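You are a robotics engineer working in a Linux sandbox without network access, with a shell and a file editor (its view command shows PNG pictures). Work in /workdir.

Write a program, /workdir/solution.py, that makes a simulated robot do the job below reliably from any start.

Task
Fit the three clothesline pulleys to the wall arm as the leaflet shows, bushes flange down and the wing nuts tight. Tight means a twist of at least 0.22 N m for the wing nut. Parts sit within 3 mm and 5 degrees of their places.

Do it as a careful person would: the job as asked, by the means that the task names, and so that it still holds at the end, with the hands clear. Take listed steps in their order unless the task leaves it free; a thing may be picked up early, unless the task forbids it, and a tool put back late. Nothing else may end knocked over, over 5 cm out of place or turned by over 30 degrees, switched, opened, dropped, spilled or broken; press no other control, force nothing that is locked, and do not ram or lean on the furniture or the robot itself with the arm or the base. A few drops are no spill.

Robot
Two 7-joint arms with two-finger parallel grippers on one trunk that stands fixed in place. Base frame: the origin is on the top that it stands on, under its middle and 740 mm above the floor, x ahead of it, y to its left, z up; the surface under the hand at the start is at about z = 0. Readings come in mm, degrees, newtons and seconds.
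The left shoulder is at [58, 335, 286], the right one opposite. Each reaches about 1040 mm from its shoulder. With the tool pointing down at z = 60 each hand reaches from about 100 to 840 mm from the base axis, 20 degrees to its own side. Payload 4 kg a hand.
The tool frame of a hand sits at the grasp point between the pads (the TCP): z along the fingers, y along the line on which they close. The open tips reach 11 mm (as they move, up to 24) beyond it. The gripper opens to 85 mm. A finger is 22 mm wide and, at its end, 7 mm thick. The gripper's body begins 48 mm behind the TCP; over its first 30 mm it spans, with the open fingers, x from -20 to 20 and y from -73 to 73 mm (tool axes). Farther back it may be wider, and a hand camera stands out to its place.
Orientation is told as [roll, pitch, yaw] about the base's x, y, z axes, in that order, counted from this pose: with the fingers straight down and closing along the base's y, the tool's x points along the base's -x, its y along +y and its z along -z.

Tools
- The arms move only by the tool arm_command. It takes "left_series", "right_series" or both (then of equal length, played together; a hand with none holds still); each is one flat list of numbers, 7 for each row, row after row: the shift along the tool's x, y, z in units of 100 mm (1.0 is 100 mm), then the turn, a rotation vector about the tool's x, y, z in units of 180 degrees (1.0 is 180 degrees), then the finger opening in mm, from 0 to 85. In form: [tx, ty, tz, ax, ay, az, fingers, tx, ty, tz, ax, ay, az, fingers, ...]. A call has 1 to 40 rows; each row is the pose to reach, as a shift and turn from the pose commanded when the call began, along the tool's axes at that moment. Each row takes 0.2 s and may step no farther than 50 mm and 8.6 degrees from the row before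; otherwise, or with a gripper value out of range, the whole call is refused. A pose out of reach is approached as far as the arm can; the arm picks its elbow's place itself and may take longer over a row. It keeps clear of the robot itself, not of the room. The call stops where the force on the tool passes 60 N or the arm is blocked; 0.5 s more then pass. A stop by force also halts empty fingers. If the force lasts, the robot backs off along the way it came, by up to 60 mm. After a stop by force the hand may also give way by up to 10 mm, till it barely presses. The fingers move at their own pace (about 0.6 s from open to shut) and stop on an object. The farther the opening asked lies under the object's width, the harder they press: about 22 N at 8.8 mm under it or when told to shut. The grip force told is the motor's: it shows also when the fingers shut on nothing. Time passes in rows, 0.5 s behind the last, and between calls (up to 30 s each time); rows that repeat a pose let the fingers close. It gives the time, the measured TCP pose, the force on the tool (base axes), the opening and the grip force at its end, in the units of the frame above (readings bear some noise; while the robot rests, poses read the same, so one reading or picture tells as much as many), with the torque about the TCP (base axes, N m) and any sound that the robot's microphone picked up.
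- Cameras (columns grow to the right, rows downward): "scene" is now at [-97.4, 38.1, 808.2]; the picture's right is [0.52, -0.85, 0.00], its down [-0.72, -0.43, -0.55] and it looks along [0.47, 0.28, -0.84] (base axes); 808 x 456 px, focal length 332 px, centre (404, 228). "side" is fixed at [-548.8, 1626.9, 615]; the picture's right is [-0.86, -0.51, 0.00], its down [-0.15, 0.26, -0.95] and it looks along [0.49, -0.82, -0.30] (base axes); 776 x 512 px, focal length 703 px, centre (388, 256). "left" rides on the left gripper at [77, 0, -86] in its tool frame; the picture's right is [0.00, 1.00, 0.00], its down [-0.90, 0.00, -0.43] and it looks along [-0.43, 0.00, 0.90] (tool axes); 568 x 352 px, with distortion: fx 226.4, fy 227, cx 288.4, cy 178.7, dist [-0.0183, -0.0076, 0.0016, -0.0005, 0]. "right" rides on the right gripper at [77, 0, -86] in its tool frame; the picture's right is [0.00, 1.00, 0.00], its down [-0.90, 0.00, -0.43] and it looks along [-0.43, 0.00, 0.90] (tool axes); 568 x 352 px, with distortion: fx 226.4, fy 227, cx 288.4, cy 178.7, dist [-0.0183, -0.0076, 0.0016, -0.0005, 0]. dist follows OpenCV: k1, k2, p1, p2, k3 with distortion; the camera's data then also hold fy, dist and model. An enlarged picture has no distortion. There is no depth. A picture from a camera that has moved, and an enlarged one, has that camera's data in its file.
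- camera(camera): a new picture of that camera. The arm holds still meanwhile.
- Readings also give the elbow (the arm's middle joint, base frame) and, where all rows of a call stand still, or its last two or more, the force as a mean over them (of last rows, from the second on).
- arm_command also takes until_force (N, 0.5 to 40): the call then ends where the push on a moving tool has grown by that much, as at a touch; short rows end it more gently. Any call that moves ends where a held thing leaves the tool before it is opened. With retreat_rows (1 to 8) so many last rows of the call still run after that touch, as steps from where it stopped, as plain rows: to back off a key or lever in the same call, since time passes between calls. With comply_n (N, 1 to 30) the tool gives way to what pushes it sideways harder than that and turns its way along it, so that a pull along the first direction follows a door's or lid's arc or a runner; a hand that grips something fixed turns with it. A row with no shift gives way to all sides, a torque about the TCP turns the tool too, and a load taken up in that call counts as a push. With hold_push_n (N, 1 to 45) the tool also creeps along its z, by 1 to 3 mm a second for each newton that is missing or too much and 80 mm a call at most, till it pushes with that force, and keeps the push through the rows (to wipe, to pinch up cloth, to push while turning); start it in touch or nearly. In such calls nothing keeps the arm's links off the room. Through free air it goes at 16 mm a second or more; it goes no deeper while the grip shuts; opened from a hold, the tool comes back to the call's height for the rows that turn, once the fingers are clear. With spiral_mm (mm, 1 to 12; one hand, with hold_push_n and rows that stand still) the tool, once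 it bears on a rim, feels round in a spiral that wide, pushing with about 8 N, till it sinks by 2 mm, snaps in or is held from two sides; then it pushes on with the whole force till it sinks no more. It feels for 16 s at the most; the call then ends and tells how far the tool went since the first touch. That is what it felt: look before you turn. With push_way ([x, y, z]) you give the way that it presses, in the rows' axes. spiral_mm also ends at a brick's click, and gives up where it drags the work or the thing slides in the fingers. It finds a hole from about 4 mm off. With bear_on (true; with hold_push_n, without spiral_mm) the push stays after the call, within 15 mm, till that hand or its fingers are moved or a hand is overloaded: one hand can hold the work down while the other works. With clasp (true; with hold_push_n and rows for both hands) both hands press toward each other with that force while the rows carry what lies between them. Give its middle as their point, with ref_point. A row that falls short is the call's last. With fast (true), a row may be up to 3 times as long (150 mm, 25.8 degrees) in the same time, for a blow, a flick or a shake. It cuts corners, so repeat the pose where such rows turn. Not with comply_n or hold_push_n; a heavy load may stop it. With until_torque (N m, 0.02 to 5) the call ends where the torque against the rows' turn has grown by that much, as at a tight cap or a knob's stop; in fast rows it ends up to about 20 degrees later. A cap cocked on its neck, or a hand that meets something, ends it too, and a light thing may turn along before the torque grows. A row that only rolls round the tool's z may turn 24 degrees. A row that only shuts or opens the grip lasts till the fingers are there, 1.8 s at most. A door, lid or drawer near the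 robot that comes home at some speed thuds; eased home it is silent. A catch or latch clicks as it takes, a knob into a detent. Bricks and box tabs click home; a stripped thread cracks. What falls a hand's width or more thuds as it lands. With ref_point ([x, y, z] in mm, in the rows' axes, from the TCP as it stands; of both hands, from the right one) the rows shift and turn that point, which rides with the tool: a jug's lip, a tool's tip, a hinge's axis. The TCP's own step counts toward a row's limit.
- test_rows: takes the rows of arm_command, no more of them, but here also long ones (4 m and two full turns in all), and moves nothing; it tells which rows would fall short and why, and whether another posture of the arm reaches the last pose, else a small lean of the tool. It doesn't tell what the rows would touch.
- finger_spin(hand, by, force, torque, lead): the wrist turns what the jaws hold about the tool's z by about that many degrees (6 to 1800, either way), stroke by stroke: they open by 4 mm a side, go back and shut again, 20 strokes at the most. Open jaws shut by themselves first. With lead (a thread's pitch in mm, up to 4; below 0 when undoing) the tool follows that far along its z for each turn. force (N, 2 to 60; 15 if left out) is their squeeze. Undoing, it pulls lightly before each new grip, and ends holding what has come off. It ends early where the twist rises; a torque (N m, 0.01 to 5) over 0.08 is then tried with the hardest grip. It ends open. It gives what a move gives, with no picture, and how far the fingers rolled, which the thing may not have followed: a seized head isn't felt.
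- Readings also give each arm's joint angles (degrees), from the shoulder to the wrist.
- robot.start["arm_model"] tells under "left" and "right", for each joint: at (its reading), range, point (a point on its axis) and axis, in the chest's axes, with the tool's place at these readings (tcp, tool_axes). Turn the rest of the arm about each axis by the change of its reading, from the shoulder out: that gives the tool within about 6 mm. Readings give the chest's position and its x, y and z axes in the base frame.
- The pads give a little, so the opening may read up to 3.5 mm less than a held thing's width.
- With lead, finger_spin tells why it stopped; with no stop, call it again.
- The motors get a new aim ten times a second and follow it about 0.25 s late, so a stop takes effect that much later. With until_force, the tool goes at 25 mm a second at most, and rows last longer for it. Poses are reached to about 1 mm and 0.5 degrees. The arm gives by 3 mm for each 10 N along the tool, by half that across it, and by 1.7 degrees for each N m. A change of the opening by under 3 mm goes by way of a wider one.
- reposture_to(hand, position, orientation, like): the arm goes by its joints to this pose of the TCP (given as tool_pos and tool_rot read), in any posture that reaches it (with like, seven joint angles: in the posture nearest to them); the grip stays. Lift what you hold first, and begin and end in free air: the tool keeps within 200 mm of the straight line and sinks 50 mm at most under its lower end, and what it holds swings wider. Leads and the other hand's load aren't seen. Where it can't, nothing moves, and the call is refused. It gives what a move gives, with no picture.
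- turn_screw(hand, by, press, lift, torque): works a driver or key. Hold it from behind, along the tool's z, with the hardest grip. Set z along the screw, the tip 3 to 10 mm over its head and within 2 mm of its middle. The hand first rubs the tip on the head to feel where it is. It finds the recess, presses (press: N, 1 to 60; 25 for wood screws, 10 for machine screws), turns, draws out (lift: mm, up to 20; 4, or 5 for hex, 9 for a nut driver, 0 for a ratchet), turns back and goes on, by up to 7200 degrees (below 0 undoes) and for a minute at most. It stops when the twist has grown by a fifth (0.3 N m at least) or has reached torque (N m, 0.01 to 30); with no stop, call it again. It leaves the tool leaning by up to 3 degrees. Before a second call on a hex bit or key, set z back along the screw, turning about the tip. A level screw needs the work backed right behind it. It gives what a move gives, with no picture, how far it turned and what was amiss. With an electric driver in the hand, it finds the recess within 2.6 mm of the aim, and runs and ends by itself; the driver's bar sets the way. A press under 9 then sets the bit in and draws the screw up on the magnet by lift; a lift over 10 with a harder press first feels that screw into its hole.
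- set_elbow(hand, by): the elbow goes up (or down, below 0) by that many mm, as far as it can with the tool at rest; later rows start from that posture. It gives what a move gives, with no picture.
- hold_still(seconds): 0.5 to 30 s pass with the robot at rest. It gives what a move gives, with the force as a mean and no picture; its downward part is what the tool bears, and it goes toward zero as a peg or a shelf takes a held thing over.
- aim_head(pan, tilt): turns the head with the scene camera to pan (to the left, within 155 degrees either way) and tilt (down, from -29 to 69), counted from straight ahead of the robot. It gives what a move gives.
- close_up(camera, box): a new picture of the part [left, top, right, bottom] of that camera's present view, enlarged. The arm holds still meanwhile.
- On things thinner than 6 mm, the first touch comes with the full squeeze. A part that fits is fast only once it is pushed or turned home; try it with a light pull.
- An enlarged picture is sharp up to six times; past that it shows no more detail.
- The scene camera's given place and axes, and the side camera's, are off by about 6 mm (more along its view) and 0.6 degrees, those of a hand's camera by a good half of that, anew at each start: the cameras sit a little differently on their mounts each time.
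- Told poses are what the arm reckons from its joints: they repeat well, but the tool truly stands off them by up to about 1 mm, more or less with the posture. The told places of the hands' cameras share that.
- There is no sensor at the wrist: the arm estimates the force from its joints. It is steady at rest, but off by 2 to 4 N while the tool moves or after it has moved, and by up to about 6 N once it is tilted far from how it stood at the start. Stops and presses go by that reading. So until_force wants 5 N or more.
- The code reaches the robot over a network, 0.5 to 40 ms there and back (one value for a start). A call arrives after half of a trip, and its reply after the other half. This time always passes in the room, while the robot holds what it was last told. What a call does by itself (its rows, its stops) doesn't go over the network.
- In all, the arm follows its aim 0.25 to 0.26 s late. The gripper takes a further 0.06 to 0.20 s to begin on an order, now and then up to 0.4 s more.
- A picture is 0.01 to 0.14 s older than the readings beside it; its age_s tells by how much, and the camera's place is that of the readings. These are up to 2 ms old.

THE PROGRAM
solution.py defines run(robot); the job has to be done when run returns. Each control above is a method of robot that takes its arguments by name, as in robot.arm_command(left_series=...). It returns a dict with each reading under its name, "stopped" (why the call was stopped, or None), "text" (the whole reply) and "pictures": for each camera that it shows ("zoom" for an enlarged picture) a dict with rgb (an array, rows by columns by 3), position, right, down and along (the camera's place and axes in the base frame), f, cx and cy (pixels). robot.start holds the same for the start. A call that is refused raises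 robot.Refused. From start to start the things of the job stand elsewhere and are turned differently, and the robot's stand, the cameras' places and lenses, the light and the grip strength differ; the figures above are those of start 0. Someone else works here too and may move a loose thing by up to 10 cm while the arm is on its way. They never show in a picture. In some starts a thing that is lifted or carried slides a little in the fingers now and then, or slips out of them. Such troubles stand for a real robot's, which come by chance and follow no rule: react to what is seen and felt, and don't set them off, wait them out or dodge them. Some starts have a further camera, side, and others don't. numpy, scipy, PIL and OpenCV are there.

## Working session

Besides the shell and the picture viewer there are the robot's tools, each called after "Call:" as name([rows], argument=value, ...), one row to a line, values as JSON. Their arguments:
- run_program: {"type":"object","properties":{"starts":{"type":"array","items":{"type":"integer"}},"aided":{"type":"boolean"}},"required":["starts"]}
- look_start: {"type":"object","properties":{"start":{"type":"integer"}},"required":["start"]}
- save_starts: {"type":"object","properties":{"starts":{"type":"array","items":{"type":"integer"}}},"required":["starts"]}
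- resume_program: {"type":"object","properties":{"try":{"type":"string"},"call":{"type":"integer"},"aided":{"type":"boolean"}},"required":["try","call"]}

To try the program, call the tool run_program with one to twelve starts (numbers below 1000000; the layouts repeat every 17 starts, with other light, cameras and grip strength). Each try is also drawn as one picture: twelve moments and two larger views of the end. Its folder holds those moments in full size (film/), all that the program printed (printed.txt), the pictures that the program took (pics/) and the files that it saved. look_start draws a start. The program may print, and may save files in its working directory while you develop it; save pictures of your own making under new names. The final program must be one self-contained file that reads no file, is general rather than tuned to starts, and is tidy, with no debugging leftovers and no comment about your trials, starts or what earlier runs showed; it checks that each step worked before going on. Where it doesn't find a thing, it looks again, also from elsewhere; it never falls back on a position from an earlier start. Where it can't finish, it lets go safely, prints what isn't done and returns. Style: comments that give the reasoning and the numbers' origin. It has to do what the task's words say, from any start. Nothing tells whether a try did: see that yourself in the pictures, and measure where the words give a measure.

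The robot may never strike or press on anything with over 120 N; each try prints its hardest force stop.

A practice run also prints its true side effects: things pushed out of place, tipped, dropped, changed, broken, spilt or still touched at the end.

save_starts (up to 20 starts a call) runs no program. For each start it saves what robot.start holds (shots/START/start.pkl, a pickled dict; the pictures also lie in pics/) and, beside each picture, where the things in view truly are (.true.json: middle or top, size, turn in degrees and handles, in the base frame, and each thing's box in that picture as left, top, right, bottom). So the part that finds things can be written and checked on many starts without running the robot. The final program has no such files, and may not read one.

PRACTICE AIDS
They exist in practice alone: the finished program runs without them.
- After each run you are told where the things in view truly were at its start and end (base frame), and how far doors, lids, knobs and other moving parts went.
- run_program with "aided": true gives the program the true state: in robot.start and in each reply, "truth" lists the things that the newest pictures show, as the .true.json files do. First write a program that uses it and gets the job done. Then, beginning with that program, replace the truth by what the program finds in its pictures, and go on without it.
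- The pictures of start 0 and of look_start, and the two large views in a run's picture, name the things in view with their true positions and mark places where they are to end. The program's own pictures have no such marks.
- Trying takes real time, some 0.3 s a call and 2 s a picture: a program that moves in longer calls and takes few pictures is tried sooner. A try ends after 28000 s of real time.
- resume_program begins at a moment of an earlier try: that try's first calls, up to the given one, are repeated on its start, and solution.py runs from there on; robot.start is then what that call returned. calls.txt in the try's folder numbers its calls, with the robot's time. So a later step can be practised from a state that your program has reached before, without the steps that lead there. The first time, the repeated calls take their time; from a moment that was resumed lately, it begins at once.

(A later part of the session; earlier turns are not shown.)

Call:
run_program(starts=[126,127,128,129,130,131,132,133,134,135,136,137], aided=false)

```text
start 126: the program ran to its end; ended at 1153 s after 686 calls; force stops 0; side effects: none; picture: runs/032_start126/film.png
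truly, at the start (base frame, mm): wall arm middle [335.0, 270.0, 40.0], turned -2.0 degrees; flanged bush middle [369.0, 454.0, 12.0], turned -99.0 degrees; pulley sheave middle [335.0, 674.0, 9.0], turned -77.0 degrees; line guard middle [252.0, 78.0, 18.0], turned 75.0 degrees; flanged bush middle [365.0, 543.0, 12.0], turned -63.0 degrees; pulley sheave middle [229.0, 651.0, 9.0], turned 51.0 degrees; line guard middle [271.0, -85.0, 18.0], turned 154.0 degrees; flanged bush middle [450.0, 459.0, 12.0], turned -156.0 degrees; pulley sheave middle [312.0, 362.0, 9.0], turned 5.0 degrees; line guard middle [446.0, 65.0, 18.0], turned 166.0 degrees; wing nut middle [367.0, 18.0, 11.0], turned 110.0 degrees; wing nut middle [110.0, 97.0, 11.0], turned -153.0 degrees; wing nut middle [510.0, -151.0, 11.0], turned -31.0 degrees; leaflet middle [619.0, 250.0, 133.0], turned -90.0 degrees
truly, at the end (base frame, mm): wall arm middle [336.0, 272.0, 40.0], turned -2.0 degrees; flanged bush middle [358.0, 272.0, 28.0], turned -163.0 degrees; pulley sheave middle [359.0, 272.0, 28.0], turned 159.0 degrees; line guard middle [359.0, 272.0, 27.0], turned 178.0 degrees; flanged bush middle [254.0, 275.0, 28.0], turned 7.0 degrees; pulley sheave middle [464.0, 267.0, 28.0], turned -26.0 degrees; line guard middle [464.0, 268.0, 27.0], turned 178.0 degrees; flanged bush middle [464.0, 268.0, 28.0], turned -143.0 degrees; pulley sheave middle [254.0, 274.0, 28.0], turned -11.0 degrees; line guard middle [253.0, 275.0, 27.0], turned 178.0 degrees; wing nut middle [358.0, 272.0, 56.0], turned 121.0 degrees; wing nut middle [253.0, 275.0, 56.0], turned 134.0 degrees; wing nut middle [463.0, 268.0, 56.0], turned 14.0 degrees; leaflet middle [619.0, 250.0, 133.0], turned -90.0 degrees
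Trying anew: the sheave has left the left hand.
All three pulleys are fitted and tight.

start 127: the program ran to its end; ended at 1221 s after 707 calls; force stops 0; side effects: none; picture: runs/032_start127/film.png
truly, at the start (base frame, mm): wall arm middle [327.0, 61.0, 40.0], turned -88.0 degrees; flanged bush middle [220.0, 238.0, 12.0], turned 60.0 degrees; pulley sheave middle [445.0, 491.0, 9.0], turned 95.0 degrees; line guard middle [447.0, 289.0, 18.0], turned -117.0 degrees; flanged bush middle [303.0, 569.0, 12.0], turned 138.0 degrees; pulley sheave middle [405.0, 390.0, 9.0], turned -115.0 degrees; line guard middle [446.0, 124.0, 18.0], turned 71.0 degrees; flanged bush middle [632.0, 473.0, 12.0], turned -159.0 degrees; pulley sheave middle [299.0, 362.0, 9.0], turned 116.0 degrees; line guard middle [226.0, -225.0, 18.0], turned -23.0 degrees; wing nut middle [437.0, -2.0, 11.0], turned 29.0 degrees; wing nut middle [219.0, -59.0, 11.0], turned -76.0 degrees; wing nut middle [240.0, -133.0, 11.0], turned 95.0 degrees; leaflet middle [619.0, 200.0, 133.0], turned -90.0 degrees
truly, at the end (base frame, mm): wall arm middle [329.0, 58.0, 40.0], turned -88.0 degrees; flanged bush middle [334.0, -69.0, 28.0], turned 15.0 degrees; pulley sheave middle [334.0, -70.0, 28.0], turned 6.0 degrees; line guard middle [327.0, 141.0, 27.0], turned -88.0 degrees; flanged bush middle [327.0, 140.0, 28.0], turned -8.0 degrees; pulley sheave middle [327.0, 140.0, 28.0], turned -129.0 degrees; line guard middle [331.0, 36.0, 27.0], turned 92.0 degrees; flanged bush middle [330.0, 36.0, 28.0], turned 159.0 degrees; pulley sheave middle [330.0, 36.0, 28.0], turned 122.0 degrees; line guard middle [334.0, -69.0, 27.0], turned 92.0 degrees; wing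 nut middle [333.0, -70.0, 56.0], turned -14.0 degrees; wing nut middle [327.0, 140.0, 56.0], turned -14.0 degrees; wing nut middle [330.0, 35.0, 56.0], turned 93.0 degrees; leaflet middle [619.0, 200.0, 133.0], turned -90.0 degrees
All three pulleys are fitted and tight.

start 128: the program ran to its end; ended at 1190 s after 714 calls; force stops 0; side effects: none; picture: runs/032_start128/film.png
truly, at the start (base frame, mm): wall arm middle [285.0, 180.0, 40.0], turned -91.0 degrees; flanged bush middle [433.0, 467.0, 12.0], turned -101.0 degrees; pulley sheave middle [418.0, 229.0, 9.0], turned -114.0 degrees; line guard middle [132.0, 55.0, 18.0], turned 64.0 degrees; flanged bush middle [132.0, 256.0, 12.0], turned 89.0 degrees; pulley sheave middle [313.0, 416.0, 9.0], turned -171.0 degrees; line guard middle [392.0, 63.0, 18.0], turned 139.0 degrees; flanged bush middle [379.0, 161.0, 12.0], turned -3.0 degrees; pulley sheave middle [97.0, 428.0, 9.0], turned 37.0 degrees; line guard middle [81.0, -105.0, 18.0], turned 19.0 degrees; wing nut middle [509.0, -187.0, 11.0], turned -42.0 degrees; wing nut middle [385.0, -157.0, 11.0], turned -132.0 degrees; wing nut middle [243.0, -101.0, 11.0], turned -9.0 degrees; leaflet middle [569.0, 150.0, 133.0], turned -90.0 degrees
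truly, at the end (base frame, mm): wall arm middle [287.0, 178.0, 40.0], turned -90.0 degrees; flanged bush middle [285.0, 50.0, 28.0], turned 124.0 degrees; pulley sheave middle [288.0, 261.0, 28.0], turned -85.0 degrees; line guard middle [288.0, 261.0, 27.0], turned 90.0 degrees; flanged bush middle [287.0, 261.0, 28.0], turned 75.0 degrees; pulley sheave middle [285.0, 51.0, 28.0], turned 85.0 degrees; line guard middle [285.0, 51.0, 27.0], turned 90.0 degrees; flanged bush middle [287.0, 156.0, 28.0], turned -7.0 degrees; pulley sheave middle [287.0, 156.0, 28.0], turned 92.0 degrees; line guard middle [286.0, 155.0, 27.0], turned 90.0 degrees; wing nut middle [286.0, 155.0, 56.0], turned -13.0 degrees; wing nut middle [287.0, 260.0, 56.0], turned -75.0 degrees; wing nut middle [286.0, 50.0, 56.0], turned -30.0 degrees; leaflet middle [569.0, 150.0, 133.0], turned -90.0 degrees
All three pulleys are fitted and tight.

start 129: the program ran to its end; ended at 2683 s after 1158 calls; force stops 0; side effects: none; picture: runs/032_start129/film.png
truly, at the start (base frame, mm): wall arm middle [325.0, 285.0, 40.0], turned 178.0 degrees; flanged bush middle [202.0, 389.0, 12.0], turned -173.0 degrees; pulley sheave middle [321.0, 118.0, 9.0], turned 34.0 degrees; line guard middle [273.0, -40.0, 18.0], turned -173.0 degrees; flanged bush middle [446.0, 538.0, 12.0], turned -174.0 degrees; pulley sheave middle [233.0, 487.0, 9.0], turned -176.0 degrees; line guard middle [432.0, -192.0, 18.0], turned 148.0 degrees; flanged bush middle [102.0, 466.0, 12.0], turned 31.0 degrees; pulley sheave middle [132.0, 556.0, 9.0], turned -104.0 degrees; line guard middle [444.0, -53.0, 18.0], turned -11.0 degrees; wing nut middle [308.0, -189.0, 11.0], turned 155.0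 degrees; wing nut middle [407.0, 54.0, 11.0], turned 148.0 degrees; wing nut middle [204.0, -240.0, 11.0], turned 47.0 degrees; leaflet middle [605.0, 301.0, 133.0], turned -89.0 degrees
truly, at the end (base frame, mm): wall arm middle [325.0, 286.0, 40.0], turned 178.0 degrees; flanged bush middle [202.0, 389.0, 12.0], turned -173.0 degrees; pulley sheave middle [321.0, 118.0, 9.0], turned 34.0 degrees; line guard middle [273.0, -40.0, 18.0], turned -173.0 degrees; flanged bush middle [407.0, 283.0, 28.0], turned 140.0 degrees; pulley sheave middle [233.0, 487.0, 9.0], turned -176.0 degrees; line guard middle [432.0, -192.0, 18.0], turned 148.0 degrees; flanged bush middle [303.0, 287.0, 28.0], turned 44.0 degrees; pulley sheave middle [132.0, 556.0, 9.0], turned -104.0 degrees; line guard middle [444.0, -53.0, 18.0], turned -11.0 degrees; wing nut middle [308.0, -189.0, 11.0], turned 155.0 degrees; wing nut middle [407.0, 54.0, 11.0], turned 148.0 degrees; wing nut middle [204.0, -240.0, 11.0], turned 47.0 degrees; leaflet middle [605.0, 301.0, 133.0], turned -89.0 degrees
Trying anew: the guard is no longer there.
Trying anew: no bush is to be seen.
Trying anew: no posture with a free way to it reaches the place.
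Trying anew: no bush is to be seen.
Trying anew: no posture with a free way to it reaches the place.
Trying anew: no bush is to be seen.
Trying anew: no posture with a free way to it reaches the place.
Trying anew: no bush is to be seen.
Trying anew: no posture with a free way to it reaches the place.
Trying anew: no bush is to be seen.
Trying anew: no posture with a free way to it reaches the place.
Trying anew: no bush is to be seen.
Trying anew: no posture with a free way to it reaches the place.
Trying anew: reposture_to was refused: it found no way there; nothing moved.
Trying anew: no bush is to be seen.
Trying anew: no posture with a free way to it reaches the place.
Trying anew: no bush is to be seen.
Trying anew: no posture with a free way to it reaches the place.
Trying anew: no bush is to be seen.
Trying anew: no posture with a free way to it reaches the place.
Trying anew: no bush is to be seen.
Trying anew: no posture with a free way to it reaches the place.
Trying anew: no bush is to be seen.
Trying anew: no posture with a free way to it reaches the place.
Trying anew: the bush is no longer there.
Giving up: no bush is to be seen.
Not done: bush on stud 3, sheave on stud 1, sheave on stud 2, sheave on stud 3, guard on stud 1, guard on stud 2, guard on stud 3, wing nut on stud 1, wing nut on stud 2, wing nut on stud 3, tightening stud 1, tightening stud 2, tightening stud 3.

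start 130: the program ran to its end; ended at 1172 s after 679 calls; force stops 0; side effects: none; picture: runs/032_start130/film.png
truly, at the start (base frame, mm): wall arm middle [375.0, 105.0, 40.0], turned 102.0 degrees; flanged bush middle [582.0, 406.0, 12.0], turned 179.0 degrees; pulley sheave middle [115.0, 205.0, 9.0], turned 128.0 degrees; line guard middle [180.0, 122.0, 18.0], turned -120.0 degrees; flanged bush middle [154.0, 504.0, 12.0], turned 112.0 degrees; pulley sheave middle [323.0, 458.0, 9.0], turned -130.0 degrees; line guard middle [207.0, -30.0, 18.0], turned 164.0 degrees; flanged bush middle [258.0, 300.0, 12.0], turned -65.0 degrees; pulley sheave middle [420.0, 379.0, 9.0], turned 110.0 degrees; line guard middle [151.0, -130.0, 18.0], turned 1.0 degrees; wing nut middle [208.0, 242.0, 11.0], turned 38.0 degrees; wing nut middle [132.0, -33.0, 11.0], turned 33.0 degrees; wing nut middle [384.0, -134.0, 11.0], turned -166.0 degrees; leaflet middle [591.0, 77.0, 133.0], turned -93.0 degrees
truly, at the end (base frame, mm): wall arm middle [376.0, 104.0, 40.0], turned 101.0 degrees; flanged bush middle [392.0, 23.0, 28.0], turned 130.0 degrees; pulley sheave middle [350.0, 229.0, 28.0], turned 50.0 degrees; line guard middle [351.0, 230.0, 27.0], turned -79.0 degrees; flanged bush middle [371.0, 126.0, 28.0], turned 94.0 degrees; pulley sheave middle [392.0, 23.0, 28.0], turned -150.0 degrees; line guard middle [392.0, 23.0, 27.0], turned -79.0 degrees; flanged bush middle [351.0, 229.0, 28.0], turned -71.0 degrees; pulley sheave middle [371.0, 126.0, 28.0], turned 43.0 degrees; line guard middle [372.0, 127.0, 27.0], turned 101.0 degrees; wing nut middle [392.0, 23.0, 56.0], turned 59.0 degrees; wing nut middle [351.0, 229.0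, 56.0], turned 70.0 degrees; wing nut middle [371.0, 126.0, 56.0], turned 162.0 degrees; leaflet middle [591.0, 77.0, 133.0], turned -93.0 degrees
Trying anew: the fingers did not close on the guard.
All three pulleys are fitted and tight.

start 131: the program ran to its end; ended at 1147 s after 693 calls; force stops 0; side effects: none; picture: runs/032_start131/film.png
truly, at the start (base frame, mm): wall arm middle [228.0, 118.0, 40.0], turned 17.0 degrees; flanged bush middle [348.0, 525.0, 12.0], turned 4.0 degrees; pulley sheave middle [213.0, 576.0, 9.0], turned -4.0 degrees; line guard middle [363.0, -30.0, 18.0], turned 31.0 degrees; flanged bush middle [272.0, 255.0, 12.0], turned -56.0 degrees; pulley sheave middle [544.0, 562.0, 9.0], turned -72.0 degrees; line guard middle [574.0, -193.0, 18.0], turned 102.0 degrees; flanged bush middle [450.0, 305.0, 12.0], turned 68.0 degrees; pulley sheave middle [199.0, 317.0, 9.0], turned 24.0 degrees; line guard middle [454.0, -39.0, 18.0], turned 92.0 degrees; wing nut middle [118.0, -90.0, 11.0], turned -25.0 degrees; wing nut middle [396.0, -106.0, 11.0], turned 121.0 degrees; wing nut middle [480.0, 27.0, 11.0], turned -67.0 degrees; leaflet middle [619.0, 200.0, 133.0], turned -90.0 degrees
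truly, at the end (base frame, mm): wall arm middle [228.0, 119.0, 40.0], turned 17.0 degrees; flanged bush middle [350.0, 157.0, 28.0], turned -99.0 degrees; pulley sheave middle [250.0, 126.0, 28.0], turned -3.0 degrees; line guard middle [350.0, 158.0, 27.0], turned 17.0 degrees; flanged bush middle [250.0, 126.0, 28.0], turned -97.0 degrees; pulley sheave middle [350.0, 157.0, 28.0], turned -174.0 degrees; line guard middle [251.0, 127.0, 27.0], turned -163.0 degrees; flanged bush middle [150.0, 95.0, 28.0], turned 71.0 degrees; pulley sheave middle [150.0, 95.0, 28.0], turned -18.0 degrees; line guard middle [150.0, 95.0, 27.0], turned -163.0 degrees; wing nut middle [150.0, 95.0, 56.0], turned -72.0 degrees; wing nut middle [250.0, 126.0, 56.0], turned 155.0 degrees; wing nut middle [350.0, 158.0, 56.0], turned -120.0 degrees; leaflet middle [619.0, 200.0, 133.0], turned -90.0 degrees
All three pulleys are fitted and tight.

start 132: the program ran to its end; ended at 1451 s after 839 calls; force stops 0; side effects: none; picture: runs/032_start132/film.png
truly, at the start (base frame, mm): wall arm middle [283.0, 130.0, 40.0], turned -89.0 degrees; flanged bush middle [92.0, 229.0, 12.0], turned -122.0 degrees; pulley sheave middle [152.0, 306.0, 9.0], turned 92.0 degrees; line guard middle [403.0, 68.0, 18.0], turned 87.0 degrees; flanged bush middle [54.0, 460.0, 12.0], turned 89.0 degrees; pulley sheave middle [105.0, 61.0, 9.0], turned -52.0 degrees; line guard middle [452.0, -179.0, 18.0], turned -116.0 degrees; flanged bush middle [401.0, 498.0, 12.0], turned -147.0 degrees; pulley sheave middle [414.0, 308.0, 9.0], turned -105.0 degrees; line guard middle [46.0, -101.0, 18.0], turned -18.0 degrees; wing nut middle [587.0, -221.0, 11.0], turned -16.0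 degrees; wing nut middle [386.0, -86.0, 11.0], turned 145.0 degrees; wing nut middle [334.0, -238.0, 11.0], turned 144.0 degrees; leaflet middle [569.0, 100.0, 133.0], turned -90.0 degrees
truly, at the end (base frame, mm): wall arm middle [286.0, 130.0, 40.0], turned -88.0 degrees; flanged bush middle [287.0, 108.0, 28.0], turned -165.0 degrees; pulley sheave middle [290.0, 2.0, 28.0], turned 167.0 degrees; line guard middle [287.0, 108.0, 27.0], turned 91.0 degrees; flanged bush middle [283.0, 213.0, 28.0], turned 59.0 degrees; pulley sheave middle [284.0, 213.0, 28.0], turned -52.0 degrees; line guard middle [284.0, 213.0, 27.0], turned 91.0 degrees; flanged bush middle [289.0, 2.0, 28.0], turned 77.0 degrees; pulley sheave middle [286.0, 108.0, 28.0], turned -51.0 degrees; line guard middle [289.0, 3.0, 27.0], turned 91.0 degrees; wing nut middle [284.0, 213.0, 56.0], turned 50.0 degrees; wing nut middle [290.0, 3.0, 56.0], turned -169.0 degrees; wing nut middle [287.0, 108.0, 56.0], turned 65.0 degrees; leaflet middle [569.0, 100.0, 133.0], turned -90.0 degrees
Trying anew: the fingers did not close on the sheave.
Trying anew: the sheave has left the left hand.
Trying anew: no posture with a free way to it reaches the place.
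Trying anew: the wing nut has left the left hand.
Trying anew: the wing nut has left the left hand.
All three pulleys are fitted and tight.

start 133: the program ran to its end; ended at 1411 s after 828 calls; force stops 0; side effects: none; picture: runs/032_start133/film.png
truly, at the start (base frame, mm): wall arm middle [173.0, 121.0, 40.0], turned -88.0 degrees; flanged bush middle [412.0, 305.0, 12.0], turned -175.0 degrees; pulley sheave middle [365.0, 95.0, 9.0], turned -180.0 degrees; line guard middle [144.0, -234.0, 18.0], turned 47.0 degrees; flanged bush middle [280.0, 468.0, 12.0], turned -59.0 degrees; pulley sheave middle [222.0, 385.0, 9.0], turned 76.0 degrees; line guard middle [438.0, 6.0, 18.0], turned 5.0 degrees; flanged bush middle [287.0, 268.0, 12.0], turned 176.0 degrees; pulley sheave middle [332.0, 404.0, 9.0], turned 1.0 degrees; line guard middle [372.0, 171.0, 18.0], turned 1.0 degrees; wing nut middle [552.0, -165.0, 11.0], turned 62.0 degrees; wing nut middle [72.0, -85.0, 11.0], turned 154.0 degrees; wing nut middle [326.0, -54.0, 11.0], turned -166.0 degrees; leaflet middle [569.0, 150.0, 133.0], turned -90.0 degrees
truly, at the end (base frame, mm): wall arm middle [172.0, 121.0, 40.0], turned -89.0 degrees; flanged bush middle [174.0, -6.0, 28.0], turned 97.0 degrees; pulley sheave middle [171.0, 204.0, 28.0], turned 116.0 degrees; line guard middle [174.0, -5.0, 27.0], turned 91.0 degrees; flanged bush middle [172.0, 98.0, 28.0], turned -171.0 degrees; pulley sheave middle [175.0, -6.0, 28.0], turned 103.0 degrees; line guard middle [170.0, 204.0, 27.0], turned -89.0 degrees; flanged bush middle [170.0, 204.0, 28.0], turned -130.0 degrees; pulley sheave middle [172.0, 98.0, 28.0], turned -135.0 degrees; line guard middle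 [173.0, 100.0, 27.0], turned 91.0 degrees; wing nut middle [172.0, 99.0, 56.0], turned 42.0 degrees; wing nut middle [174.0, -6.0, 56.0], turned -177.0 degrees; wing nut middle [170.0, 204.0, 56.0], turned 108.0 degrees
Trying anew: the fingers did not close on the bush.
All three pulleys are fitted and tight.

start 134: the program ran to its end; ended at 1183 s after 700 calls; force stops 0; side effects: none; picture: runs/032_start134/film.png
truly, at the start (base frame, mm): wall arm middle [179.0, 195.0, 40.0], turned -169.0 degrees; flanged bush middle [450.0, 222.0, 12.0], turned 34.0 degrees; pulley sheave middle [394.0, 355.0, 9.0], turned 2.0 degrees; line guard middle [227.0, -10.0, 18.0], turned 127.0 degrees; flanged bush middle [152.0, 321.0, 12.0], turned -159.0 degrees; pulley sheave middle [487.0, 394.0, 9.0], turned 49.0 degrees; line guard middle [246.0, -131.0, 18.0], turned -155.0 degrees; flanged bush middle [401.0, 67.0, 12.0], turned 50.0 degrees; pulley sheave middle [405.0, 558.0, 9.0], turned -111.0 degrees; line guard middle [544.0, -212.0, 18.0], turned 15.0 degrees; wing nut middle [366.0, -288.0, 11.0], turned -130.0 degrees; wing nut middle [386.0, -47.0, 11.0], turned -17.0 degrees; wing nut middle [250.0, -304.0, 11.0], turned -158.0 degrees; leaflet middle [607.0, 93.0, 133.0], turned -90.0 degrees
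truly, at the end (base frame, mm): wall arm middle [178.0, 195.0, 40.0], turned -169.0 degrees; flanged bush middle [156.0, 192.0, 28.0], turned 47.0 degrees; pulley sheave middle [53.0, 171.0, 28.0], turned 114.0 degrees; line guard middle [156.0, 191.0, 27.0], turned -169.0 degrees; flanged bush middle [53.0, 171.0, 28.0], turned 168.0 degrees; pulley sheave middle [260.0, 211.0, 28.0], turned 0.0 degrees; line guard middle [259.0, 211.0, 27.0], turned 11.0 degrees; flanged bush middle [260.0, 211.0, 28.0], turned 33.0 degrees; pulley sheave middle [156.0, 191.0, 28.0], turned -124.0 degrees; line guard middle [52.0, 171.0, 27.0], turned -169.0 degrees; wing nut middle [156.0, 191.0, 56.0], turned -106.0 degrees; wing nut middle [53.0, 171.0, 56.0], turned 41.0 degrees; wing nut middle [259.0, 211.0, 56.0], turned -96.0 degrees
Trying anew: the fingers did not close on the sheave.
All three pulleys are fitted and tight.

start 135: the program ran to its end; ended at 1267 s after 733 calls; force stops 0; side effects: none; picture: runs/032_start135/film.png
truly, at the start (base frame, mm): wall arm middle [337.0, 263.0, 40.0], turned -178.0 degrees; flanged bush middle [430.0, 546.0, 12.0], turned -52.0 degrees; pulley sheave middle [285.0, 567.0, 9.0], turned -135.0 degrees; line guard middle [107.0, 157.0, 18.0], turned 60.0 degrees; flanged bush middle [167.0, 652.0, 12.0], turned 45.0 degrees; pulley sheave middle [435.0, 423.0, 9.0], turned -161.0 degrees; line guard middle [408.0, 75.0, 18.0], turned -100.0 degrees; flanged bush middle [365.0, 466.0, 12.0], turned 115.0 degrees; pulley sheave middle [228.0, 434.0, 9.0], turned 36.0 degrees; line guard middle [310.0, -132.0, 18.0], turned 128.0 degrees; wing nut middle [212.0, -36.0, 11.0], turned 35.0 degrees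; wing nut middle [118.0, 248.0, 11.0], turned 28.0 degrees; wing nut middle [278.0, 66.0, 11.0], turned 46.0 degrees; leaflet middle [622.0, 241.0, 133.0], turned -90.0 degrees
truly, at the end (base frame, mm): wall arm middle [337.0, 266.0, 40.0], turned -179.0 degrees; flanged bush middle [420.0, 267.0, 28.0], turned -125.0 degrees; pulley sheave middle [419.0, 267.0, 28.0], turned -134.0 degrees; line guard middle [210.0, 264.0, 27.0], turned -179.0 degrees; flanged bush middle [210.0, 264.0, 28.0], turned -131.0 degrees; pulley sheave middle [315.0, 265.0, 28.0], turned -116.0 degrees; line guard middle [315.0, 266.0, 27.0], turned 1.0 degrees; flanged bush middle [315.0, 265.0, 28.0], turned 41.0 degrees; pulley sheave middle [210.0, 263.0, 28.0], turned -9.0 degrees; line guard middle [420.0, 266.0, 27.0], turned 1.0 degrees; wing nut middle [315.0, 265.0, 56.0], turned 72.0 degrees; wing nut middle [210.0, 264.0, 56.0], turned 123.0 degrees; wing nut middle [420.0, 267.0, 56.0], turned -34.0 degrees
Trying anew: no posture with a free way to it reaches the place.
Trying anew: the wing nut has left the right hand.
All three pulleys are fitted and tight.

start 136: the program ran to its end; ended at 1117 s after 669 calls; force stops 0; side effects: none; picture: runs/032_start136/film.png
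truly, at the start (base frame, mm): wall arm middle [347.0, 150.0, 40.0], turned -85.0 degrees; flanged bush middle [230.0, 282.0, 12.0], turned 63.0 degrees; pulley sheave middle [348.0, 453.0, 9.0], turned -9.0 degrees; line guard middle [187.0, -103.0, 18.0], turned 0.0 degrees; flanged bush middle [142.0, 301.0, 12.0], turned 128.0 degrees; pulley sheave middle [193.0, 619.0, 9.0], turned 165.0 degrees; line guard middle [596.0, -91.0, 18.0], turned -62.0 degrees; flanged bush middle [507.0, 620.0, 12.0], turned 145.0 degrees; pulley sheave middle [386.0, 561.0, 9.0], turned -45.0 degrees; line guard middle [273.0, -241.0, 18.0], turned 129.0 degrees; wing nut middle [195.0, -216.0, 11.0], turned 161.0 degrees; wing nut middle [457.0, -3.0, 11.0], turned 179.0 degrees; wing nut middle [418.0, -70.0, 11.0], turned -129.0 degrees; leaflet middle [616.0, 226.0, 133.0], turned -91.0 degrees
truly, at the end (base frame, mm): wall arm middle [349.0, 146.0, 40.0], turned -85.0 degrees; flanged bush middle [360.0, 19.0, 28.0], turned 74.0 degrees; pulley sheave middle [341.0, 228.0, 28.0], turned -8.0 degrees; line guard middle [341.0, 228.0, 27.0], turned 95.0 degrees; flanged bush middle [341.0, 228.0, 28.0], turned 142.0 degrees; pulley sheave middle [360.0, 20.0, 28.0], turned 20.0 degrees; line guard middle [350.0, 124.0, 27.0], turned -85.0 degrees; flanged bush middle [351.0, 124.0, 28.0], turned 43.0 degrees; pulley sheave middle [351.0, 124.0, 28.0], turned -160.0 degrees; line guard middle [361.0, 20.0, 27.0], turned 95.0 degrees; wing nut middle [341.0, 228.0, 56.0], turned -131.0 degrees; wing nut middle [360.0, 19.0, 56.0], turned 157.0 degrees; wing nut middle [351.0, 123.0, 56.0], turned -113.0 degrees; leaflet middle [616.0, 226.0, 133.0], turned -91.0 degrees
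Trying anew: the right arm did not get there.
Trying anew: the fingers did not close on the bush.
All three pulleys are fitted and tight.

start 137: the program ran to its end; ended at 1303 s after 734 calls; force stops 0; side effects: none; picture: runs/032_start137/film.png
truly, at the start (base frame, mm): wall arm middle [317.0, 191.0, 40.0], turned -91.0 degrees; flanged bush middle [484.0, 553.0, 12.0], turned -94.0 degrees; pulley sheave middle [221.0, 177.0, 9.0], turned 179.0 degrees; line guard middle [479.0, -209.0, 18.0], turned -160.0 degrees; flanged bush middle [242.0, 552.0, 12.0], turned -28.0 degrees; pulley sheave middle [433.0, 212.0, 9.0], turned -19.0 degrees; line guard middle [279.0, -55.0, 18.0], turned -86.0 degrees; flanged bush middle [289.0, 410.0, 12.0], turned -80.0 degrees; pulley sheave middle [171.0, 364.0, 9.0], turned -78.0 degrees; line guard middle [388.0, -145.0, 18.0], turned -36.0 degrees; wing nut middle [266.0, -234.0, 11.0], turned -136.0 degrees; wing nut middle [430.0, 129.0, 11.0], turned 32.0 degrees; wing nut middle [247.0, -108.0, 11.0], turned -76.0 degrees; leaflet middle [590.0, 256.0, 133.0], turned -86.0 degrees
truly, at the end (base frame, mm): wall arm middle [318.0, 190.0, 40.0], turned -91.0 degrees; flanged bush middle [317.0, 167.0, 28.0], turned 157.0 degrees; pulley sheave middle [319.0, 272.0, 28.0], turned 149.0 degrees; line guard middle [315.0, 63.0, 27.0], turned -91.0 degrees; flanged bush middle [316.0, 62.0, 28.0], turned -163.0 degrees; pulley sheave middle [317.0, 167.0, 28.0], turned -64.0 degrees; line guard middle [318.0, 168.0, 27.0], turned -91.0 degrees; flanged bush middle [319.0, 272.0, 28.0], turned -141.0 degrees; pulley sheave middle [316.0, 62.0, 28.0], turned -138.0 degrees;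 line guard middle [319.0, 273.0, 27.0], turned 89.0 degrees; wing nut middle [316.0, 62.0, 56.0], turned 150.0 degrees; wing nut middle [319.0, 272.0, 56.0], turned 39.0 degrees; wing nut middle [317.0, 167.0, 56.0], turned -49.0 degrees; leaflet middle [590.0, 256.0, 133.0], turned -86.0 degrees
Trying anew: the wing nut has left the left hand.
Trying anew: the fingers did not close on the wing nut.
Trying anew: no posture with a free way to it reaches the place.
All three pulleys are fitted and tight.
```

View /workdir/runs/032_start129/film.png

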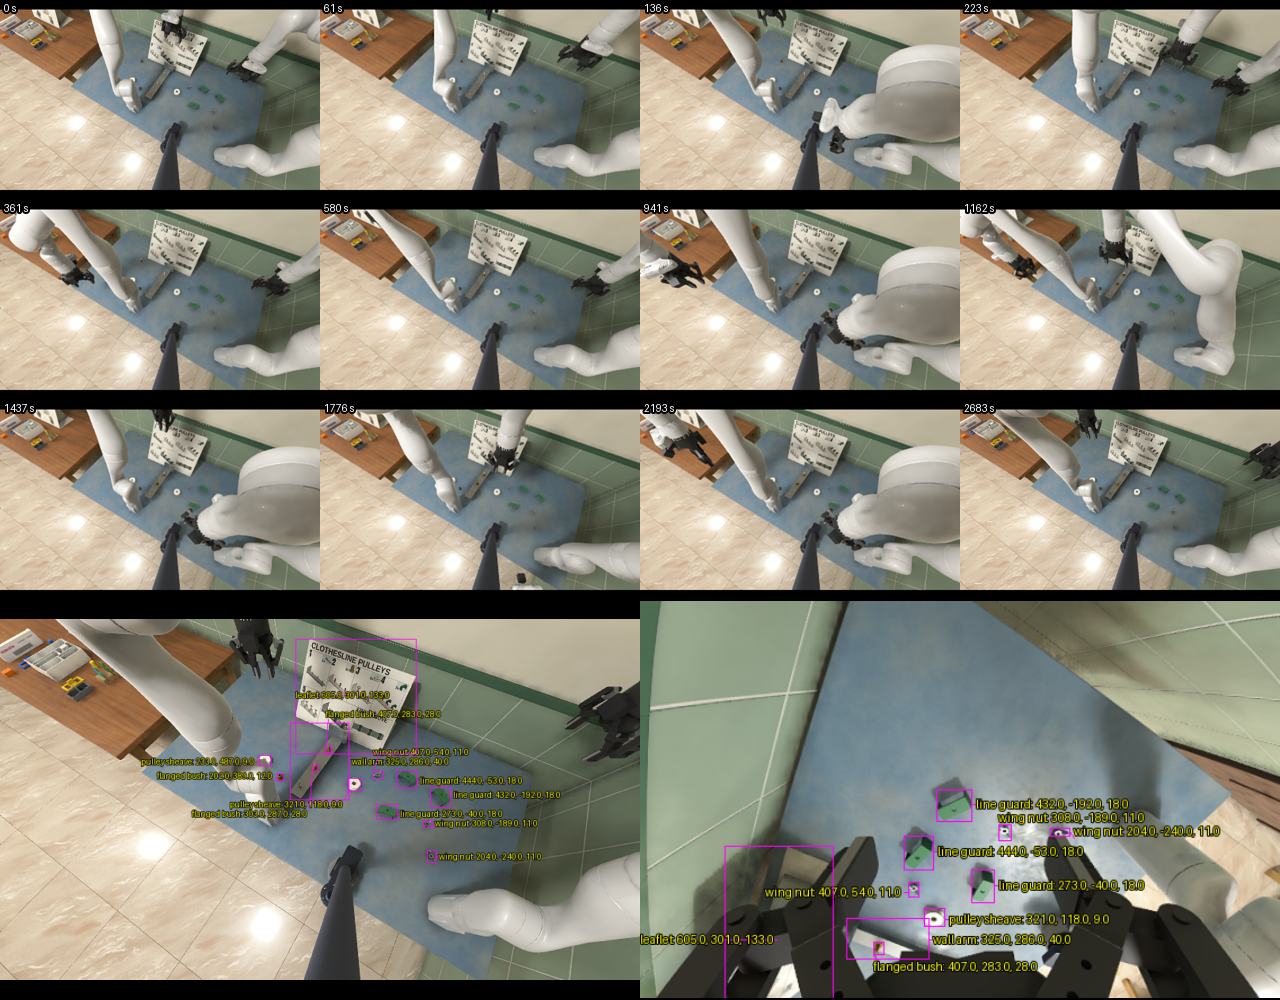

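```bash
cd /workdir && cp solution.py tmp/final_032.py && rm -rf tmp/src_032 && cp -r src tmp/src_032 && ls runs/032_start129 && ls runs/032_start129/pics | wc -l && head -150 runs/032_start129/calls.txt | cut -c1-170 && wc -l src/*.py
```

```text
calls.txt
film
film.png
pics
printed.txt
solution.py
1178
1 1.0 s arm_command
2 2.3 s arm_command
3 3.9 s aim_head
4 3.9 s close_up
5 6.1 s aim_head
6 6.2 s close_up
7 7.8 s aim_head
8 7.8 s close_up
9 18.6 s reposture_to
10 19.6 s hold_still
11 19.6 s close_up
12 25.5 s reposture_to
13 26.6 s hold_still
14 26.6 s close_up
15 34.4 s reposture_to
16 35.4 s hold_still
17 35.4 s close_up
18 35.5 s close_up
19 35.6 s close_up
20 35.7 s close_up
21 35.9 s close_up
22 36.0 s close_up
23 36.1 s close_up
24 36.3 s close_up
25 37.1 s close_up
26 37.8 s close_up
27 38.6 s close_up
28 39.4 s close_up
29 40.1 s close_up
30 47.1 s reposture_to
31 48.1 s hold_still
32 48.2 s close_up
33 54.4 s reposture_to
34 55.5 s hold_still
35 55.5 s close_up
36 60.8 s reposture_to
37 63.8 s reposture_to
38 64.8 s hold_still
39 64.8 s close_up
40 70.8 s reposture_to
41 71.8 s hold_still
42 71.8 s close_up
43 81.8 s reposture_to
44 86.2 s reposture_to
45 89.9 s reposture_to
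46 93.6 s reposture_to
47 94.6 s hold_still
48 94.6 s close_up
49 94.7 s close_up
50 94.9 s close_up
51 101.7 s reposture_to
52 102.8 s hold_still
53 102.8 s close_up
54 111.3 s reposture_to
55 115.0 s reposture_to
56 116.0 s hold_still
57 116.1 s close_up
58 121.0 s reposture_to
59 123.3 s reposture_to
60 125.6 s reposture_to
61 128.7 s reposture_to
62 129.8 s hold_still
63 129.8 s close_up
64 136.0 s reposture_to
65 139.7 s reposture_to
66 140.7 s hold_still
67 140.8 s close_up
68 147.1 s reposture_to
69 149.4 s reposture_to
70 151.7 s reposture_to
71 152.8 s hold_still
72 152.8 s close_up
73 152.9 s close_up
74 158.3 s reposture_to
75 161.3 s reposture_to
76 164.1 s reposture_to
77 167.0 s reposture_to
78 170.1 s reposture_to
79 173.1 s reposture_to
80 175.9 s reposture_to
81 178.6 s reposture_to
82 181.2 s reposture_to
83 183.8 s reposture_to
84 186.3 s reposture_to
85 187.4 s hold_still
86 187.4 s close_up
87 192.8 s reposture_to
88 195.2 s reposture_to
89 198.8 s reposture_to
90 200.7 s reposture_to
91 201.8 s hold_still
92 201.8 s close_up
93 205.7 s reposture_to
94 208.8 s reposture_to
95 209.9 s hold_still
96 209.9 s close_up
97 212.4 s arm_command
98 213.4 s hold_still
99 213.5 s close_up
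100 216.0 s arm_command
101 217.0 s hold_still
102 217.1 s close_up
103 222.5 s reposture_to
104 223.6 s hold_still
105 223.6 s close_up
106 223.7 s close_up
107 233.3 s reposture_to
108 234.3 s hold_still
109 234.3 s close_up
110 234.4 s close_up
111 236.3 s close_up
112 238.6 s close_up
113 240.3 s close_up
114 242.2 s close_up
115 243.9 s close_up
116 245.7 s close_up
117 253.7 s reposture_to
118 254.7 s hold_still
119 254.7 s close_up
120 254.8 s close_up
121 263.2 s reposture_to
122 267.1 s reposture_to
123 268.1 s hold_still
124 268.1 s close_up
125 268.2 s close_up
126 270.1 s close_up
127 271.4 s close_up
128 278.5 s reposture_to
129 279.6 s hold_still
130 279.6 s close_up
131 279.6 s close_up
132 281.5 s close_up
133 283.5 s close_up
134 284.0 s close_up
135 286.0 s close_up
136 287.9 s close_up
137 289.8 s close_up
138 296.4 s reposture_to
139 298.9 s reposture_to
140 299.9 s hold_still
141 299.9 s close_up
142 300.0 s close_up
143 309.9 s reposture_to
144 310.9 s hold_still
145 310.9 s close_up
146 318.5 s reposture_to
147 323.7 s reposture_to
148 324.7 s hold_still
149 324.8 s close_up
150 330.1 s reposture_to
   121 src/10_geometry.py
   159 src/20_shapes.py
   242 src/30_vision.py
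   125 src/40_body.py
   238 src/50_world.py
   196 src/60_robot.py
   245 src/70_moves.py
   180 src/75_finding.py
   305 src/80_survey.py
   506 src/90_job.py
  2317 total
```

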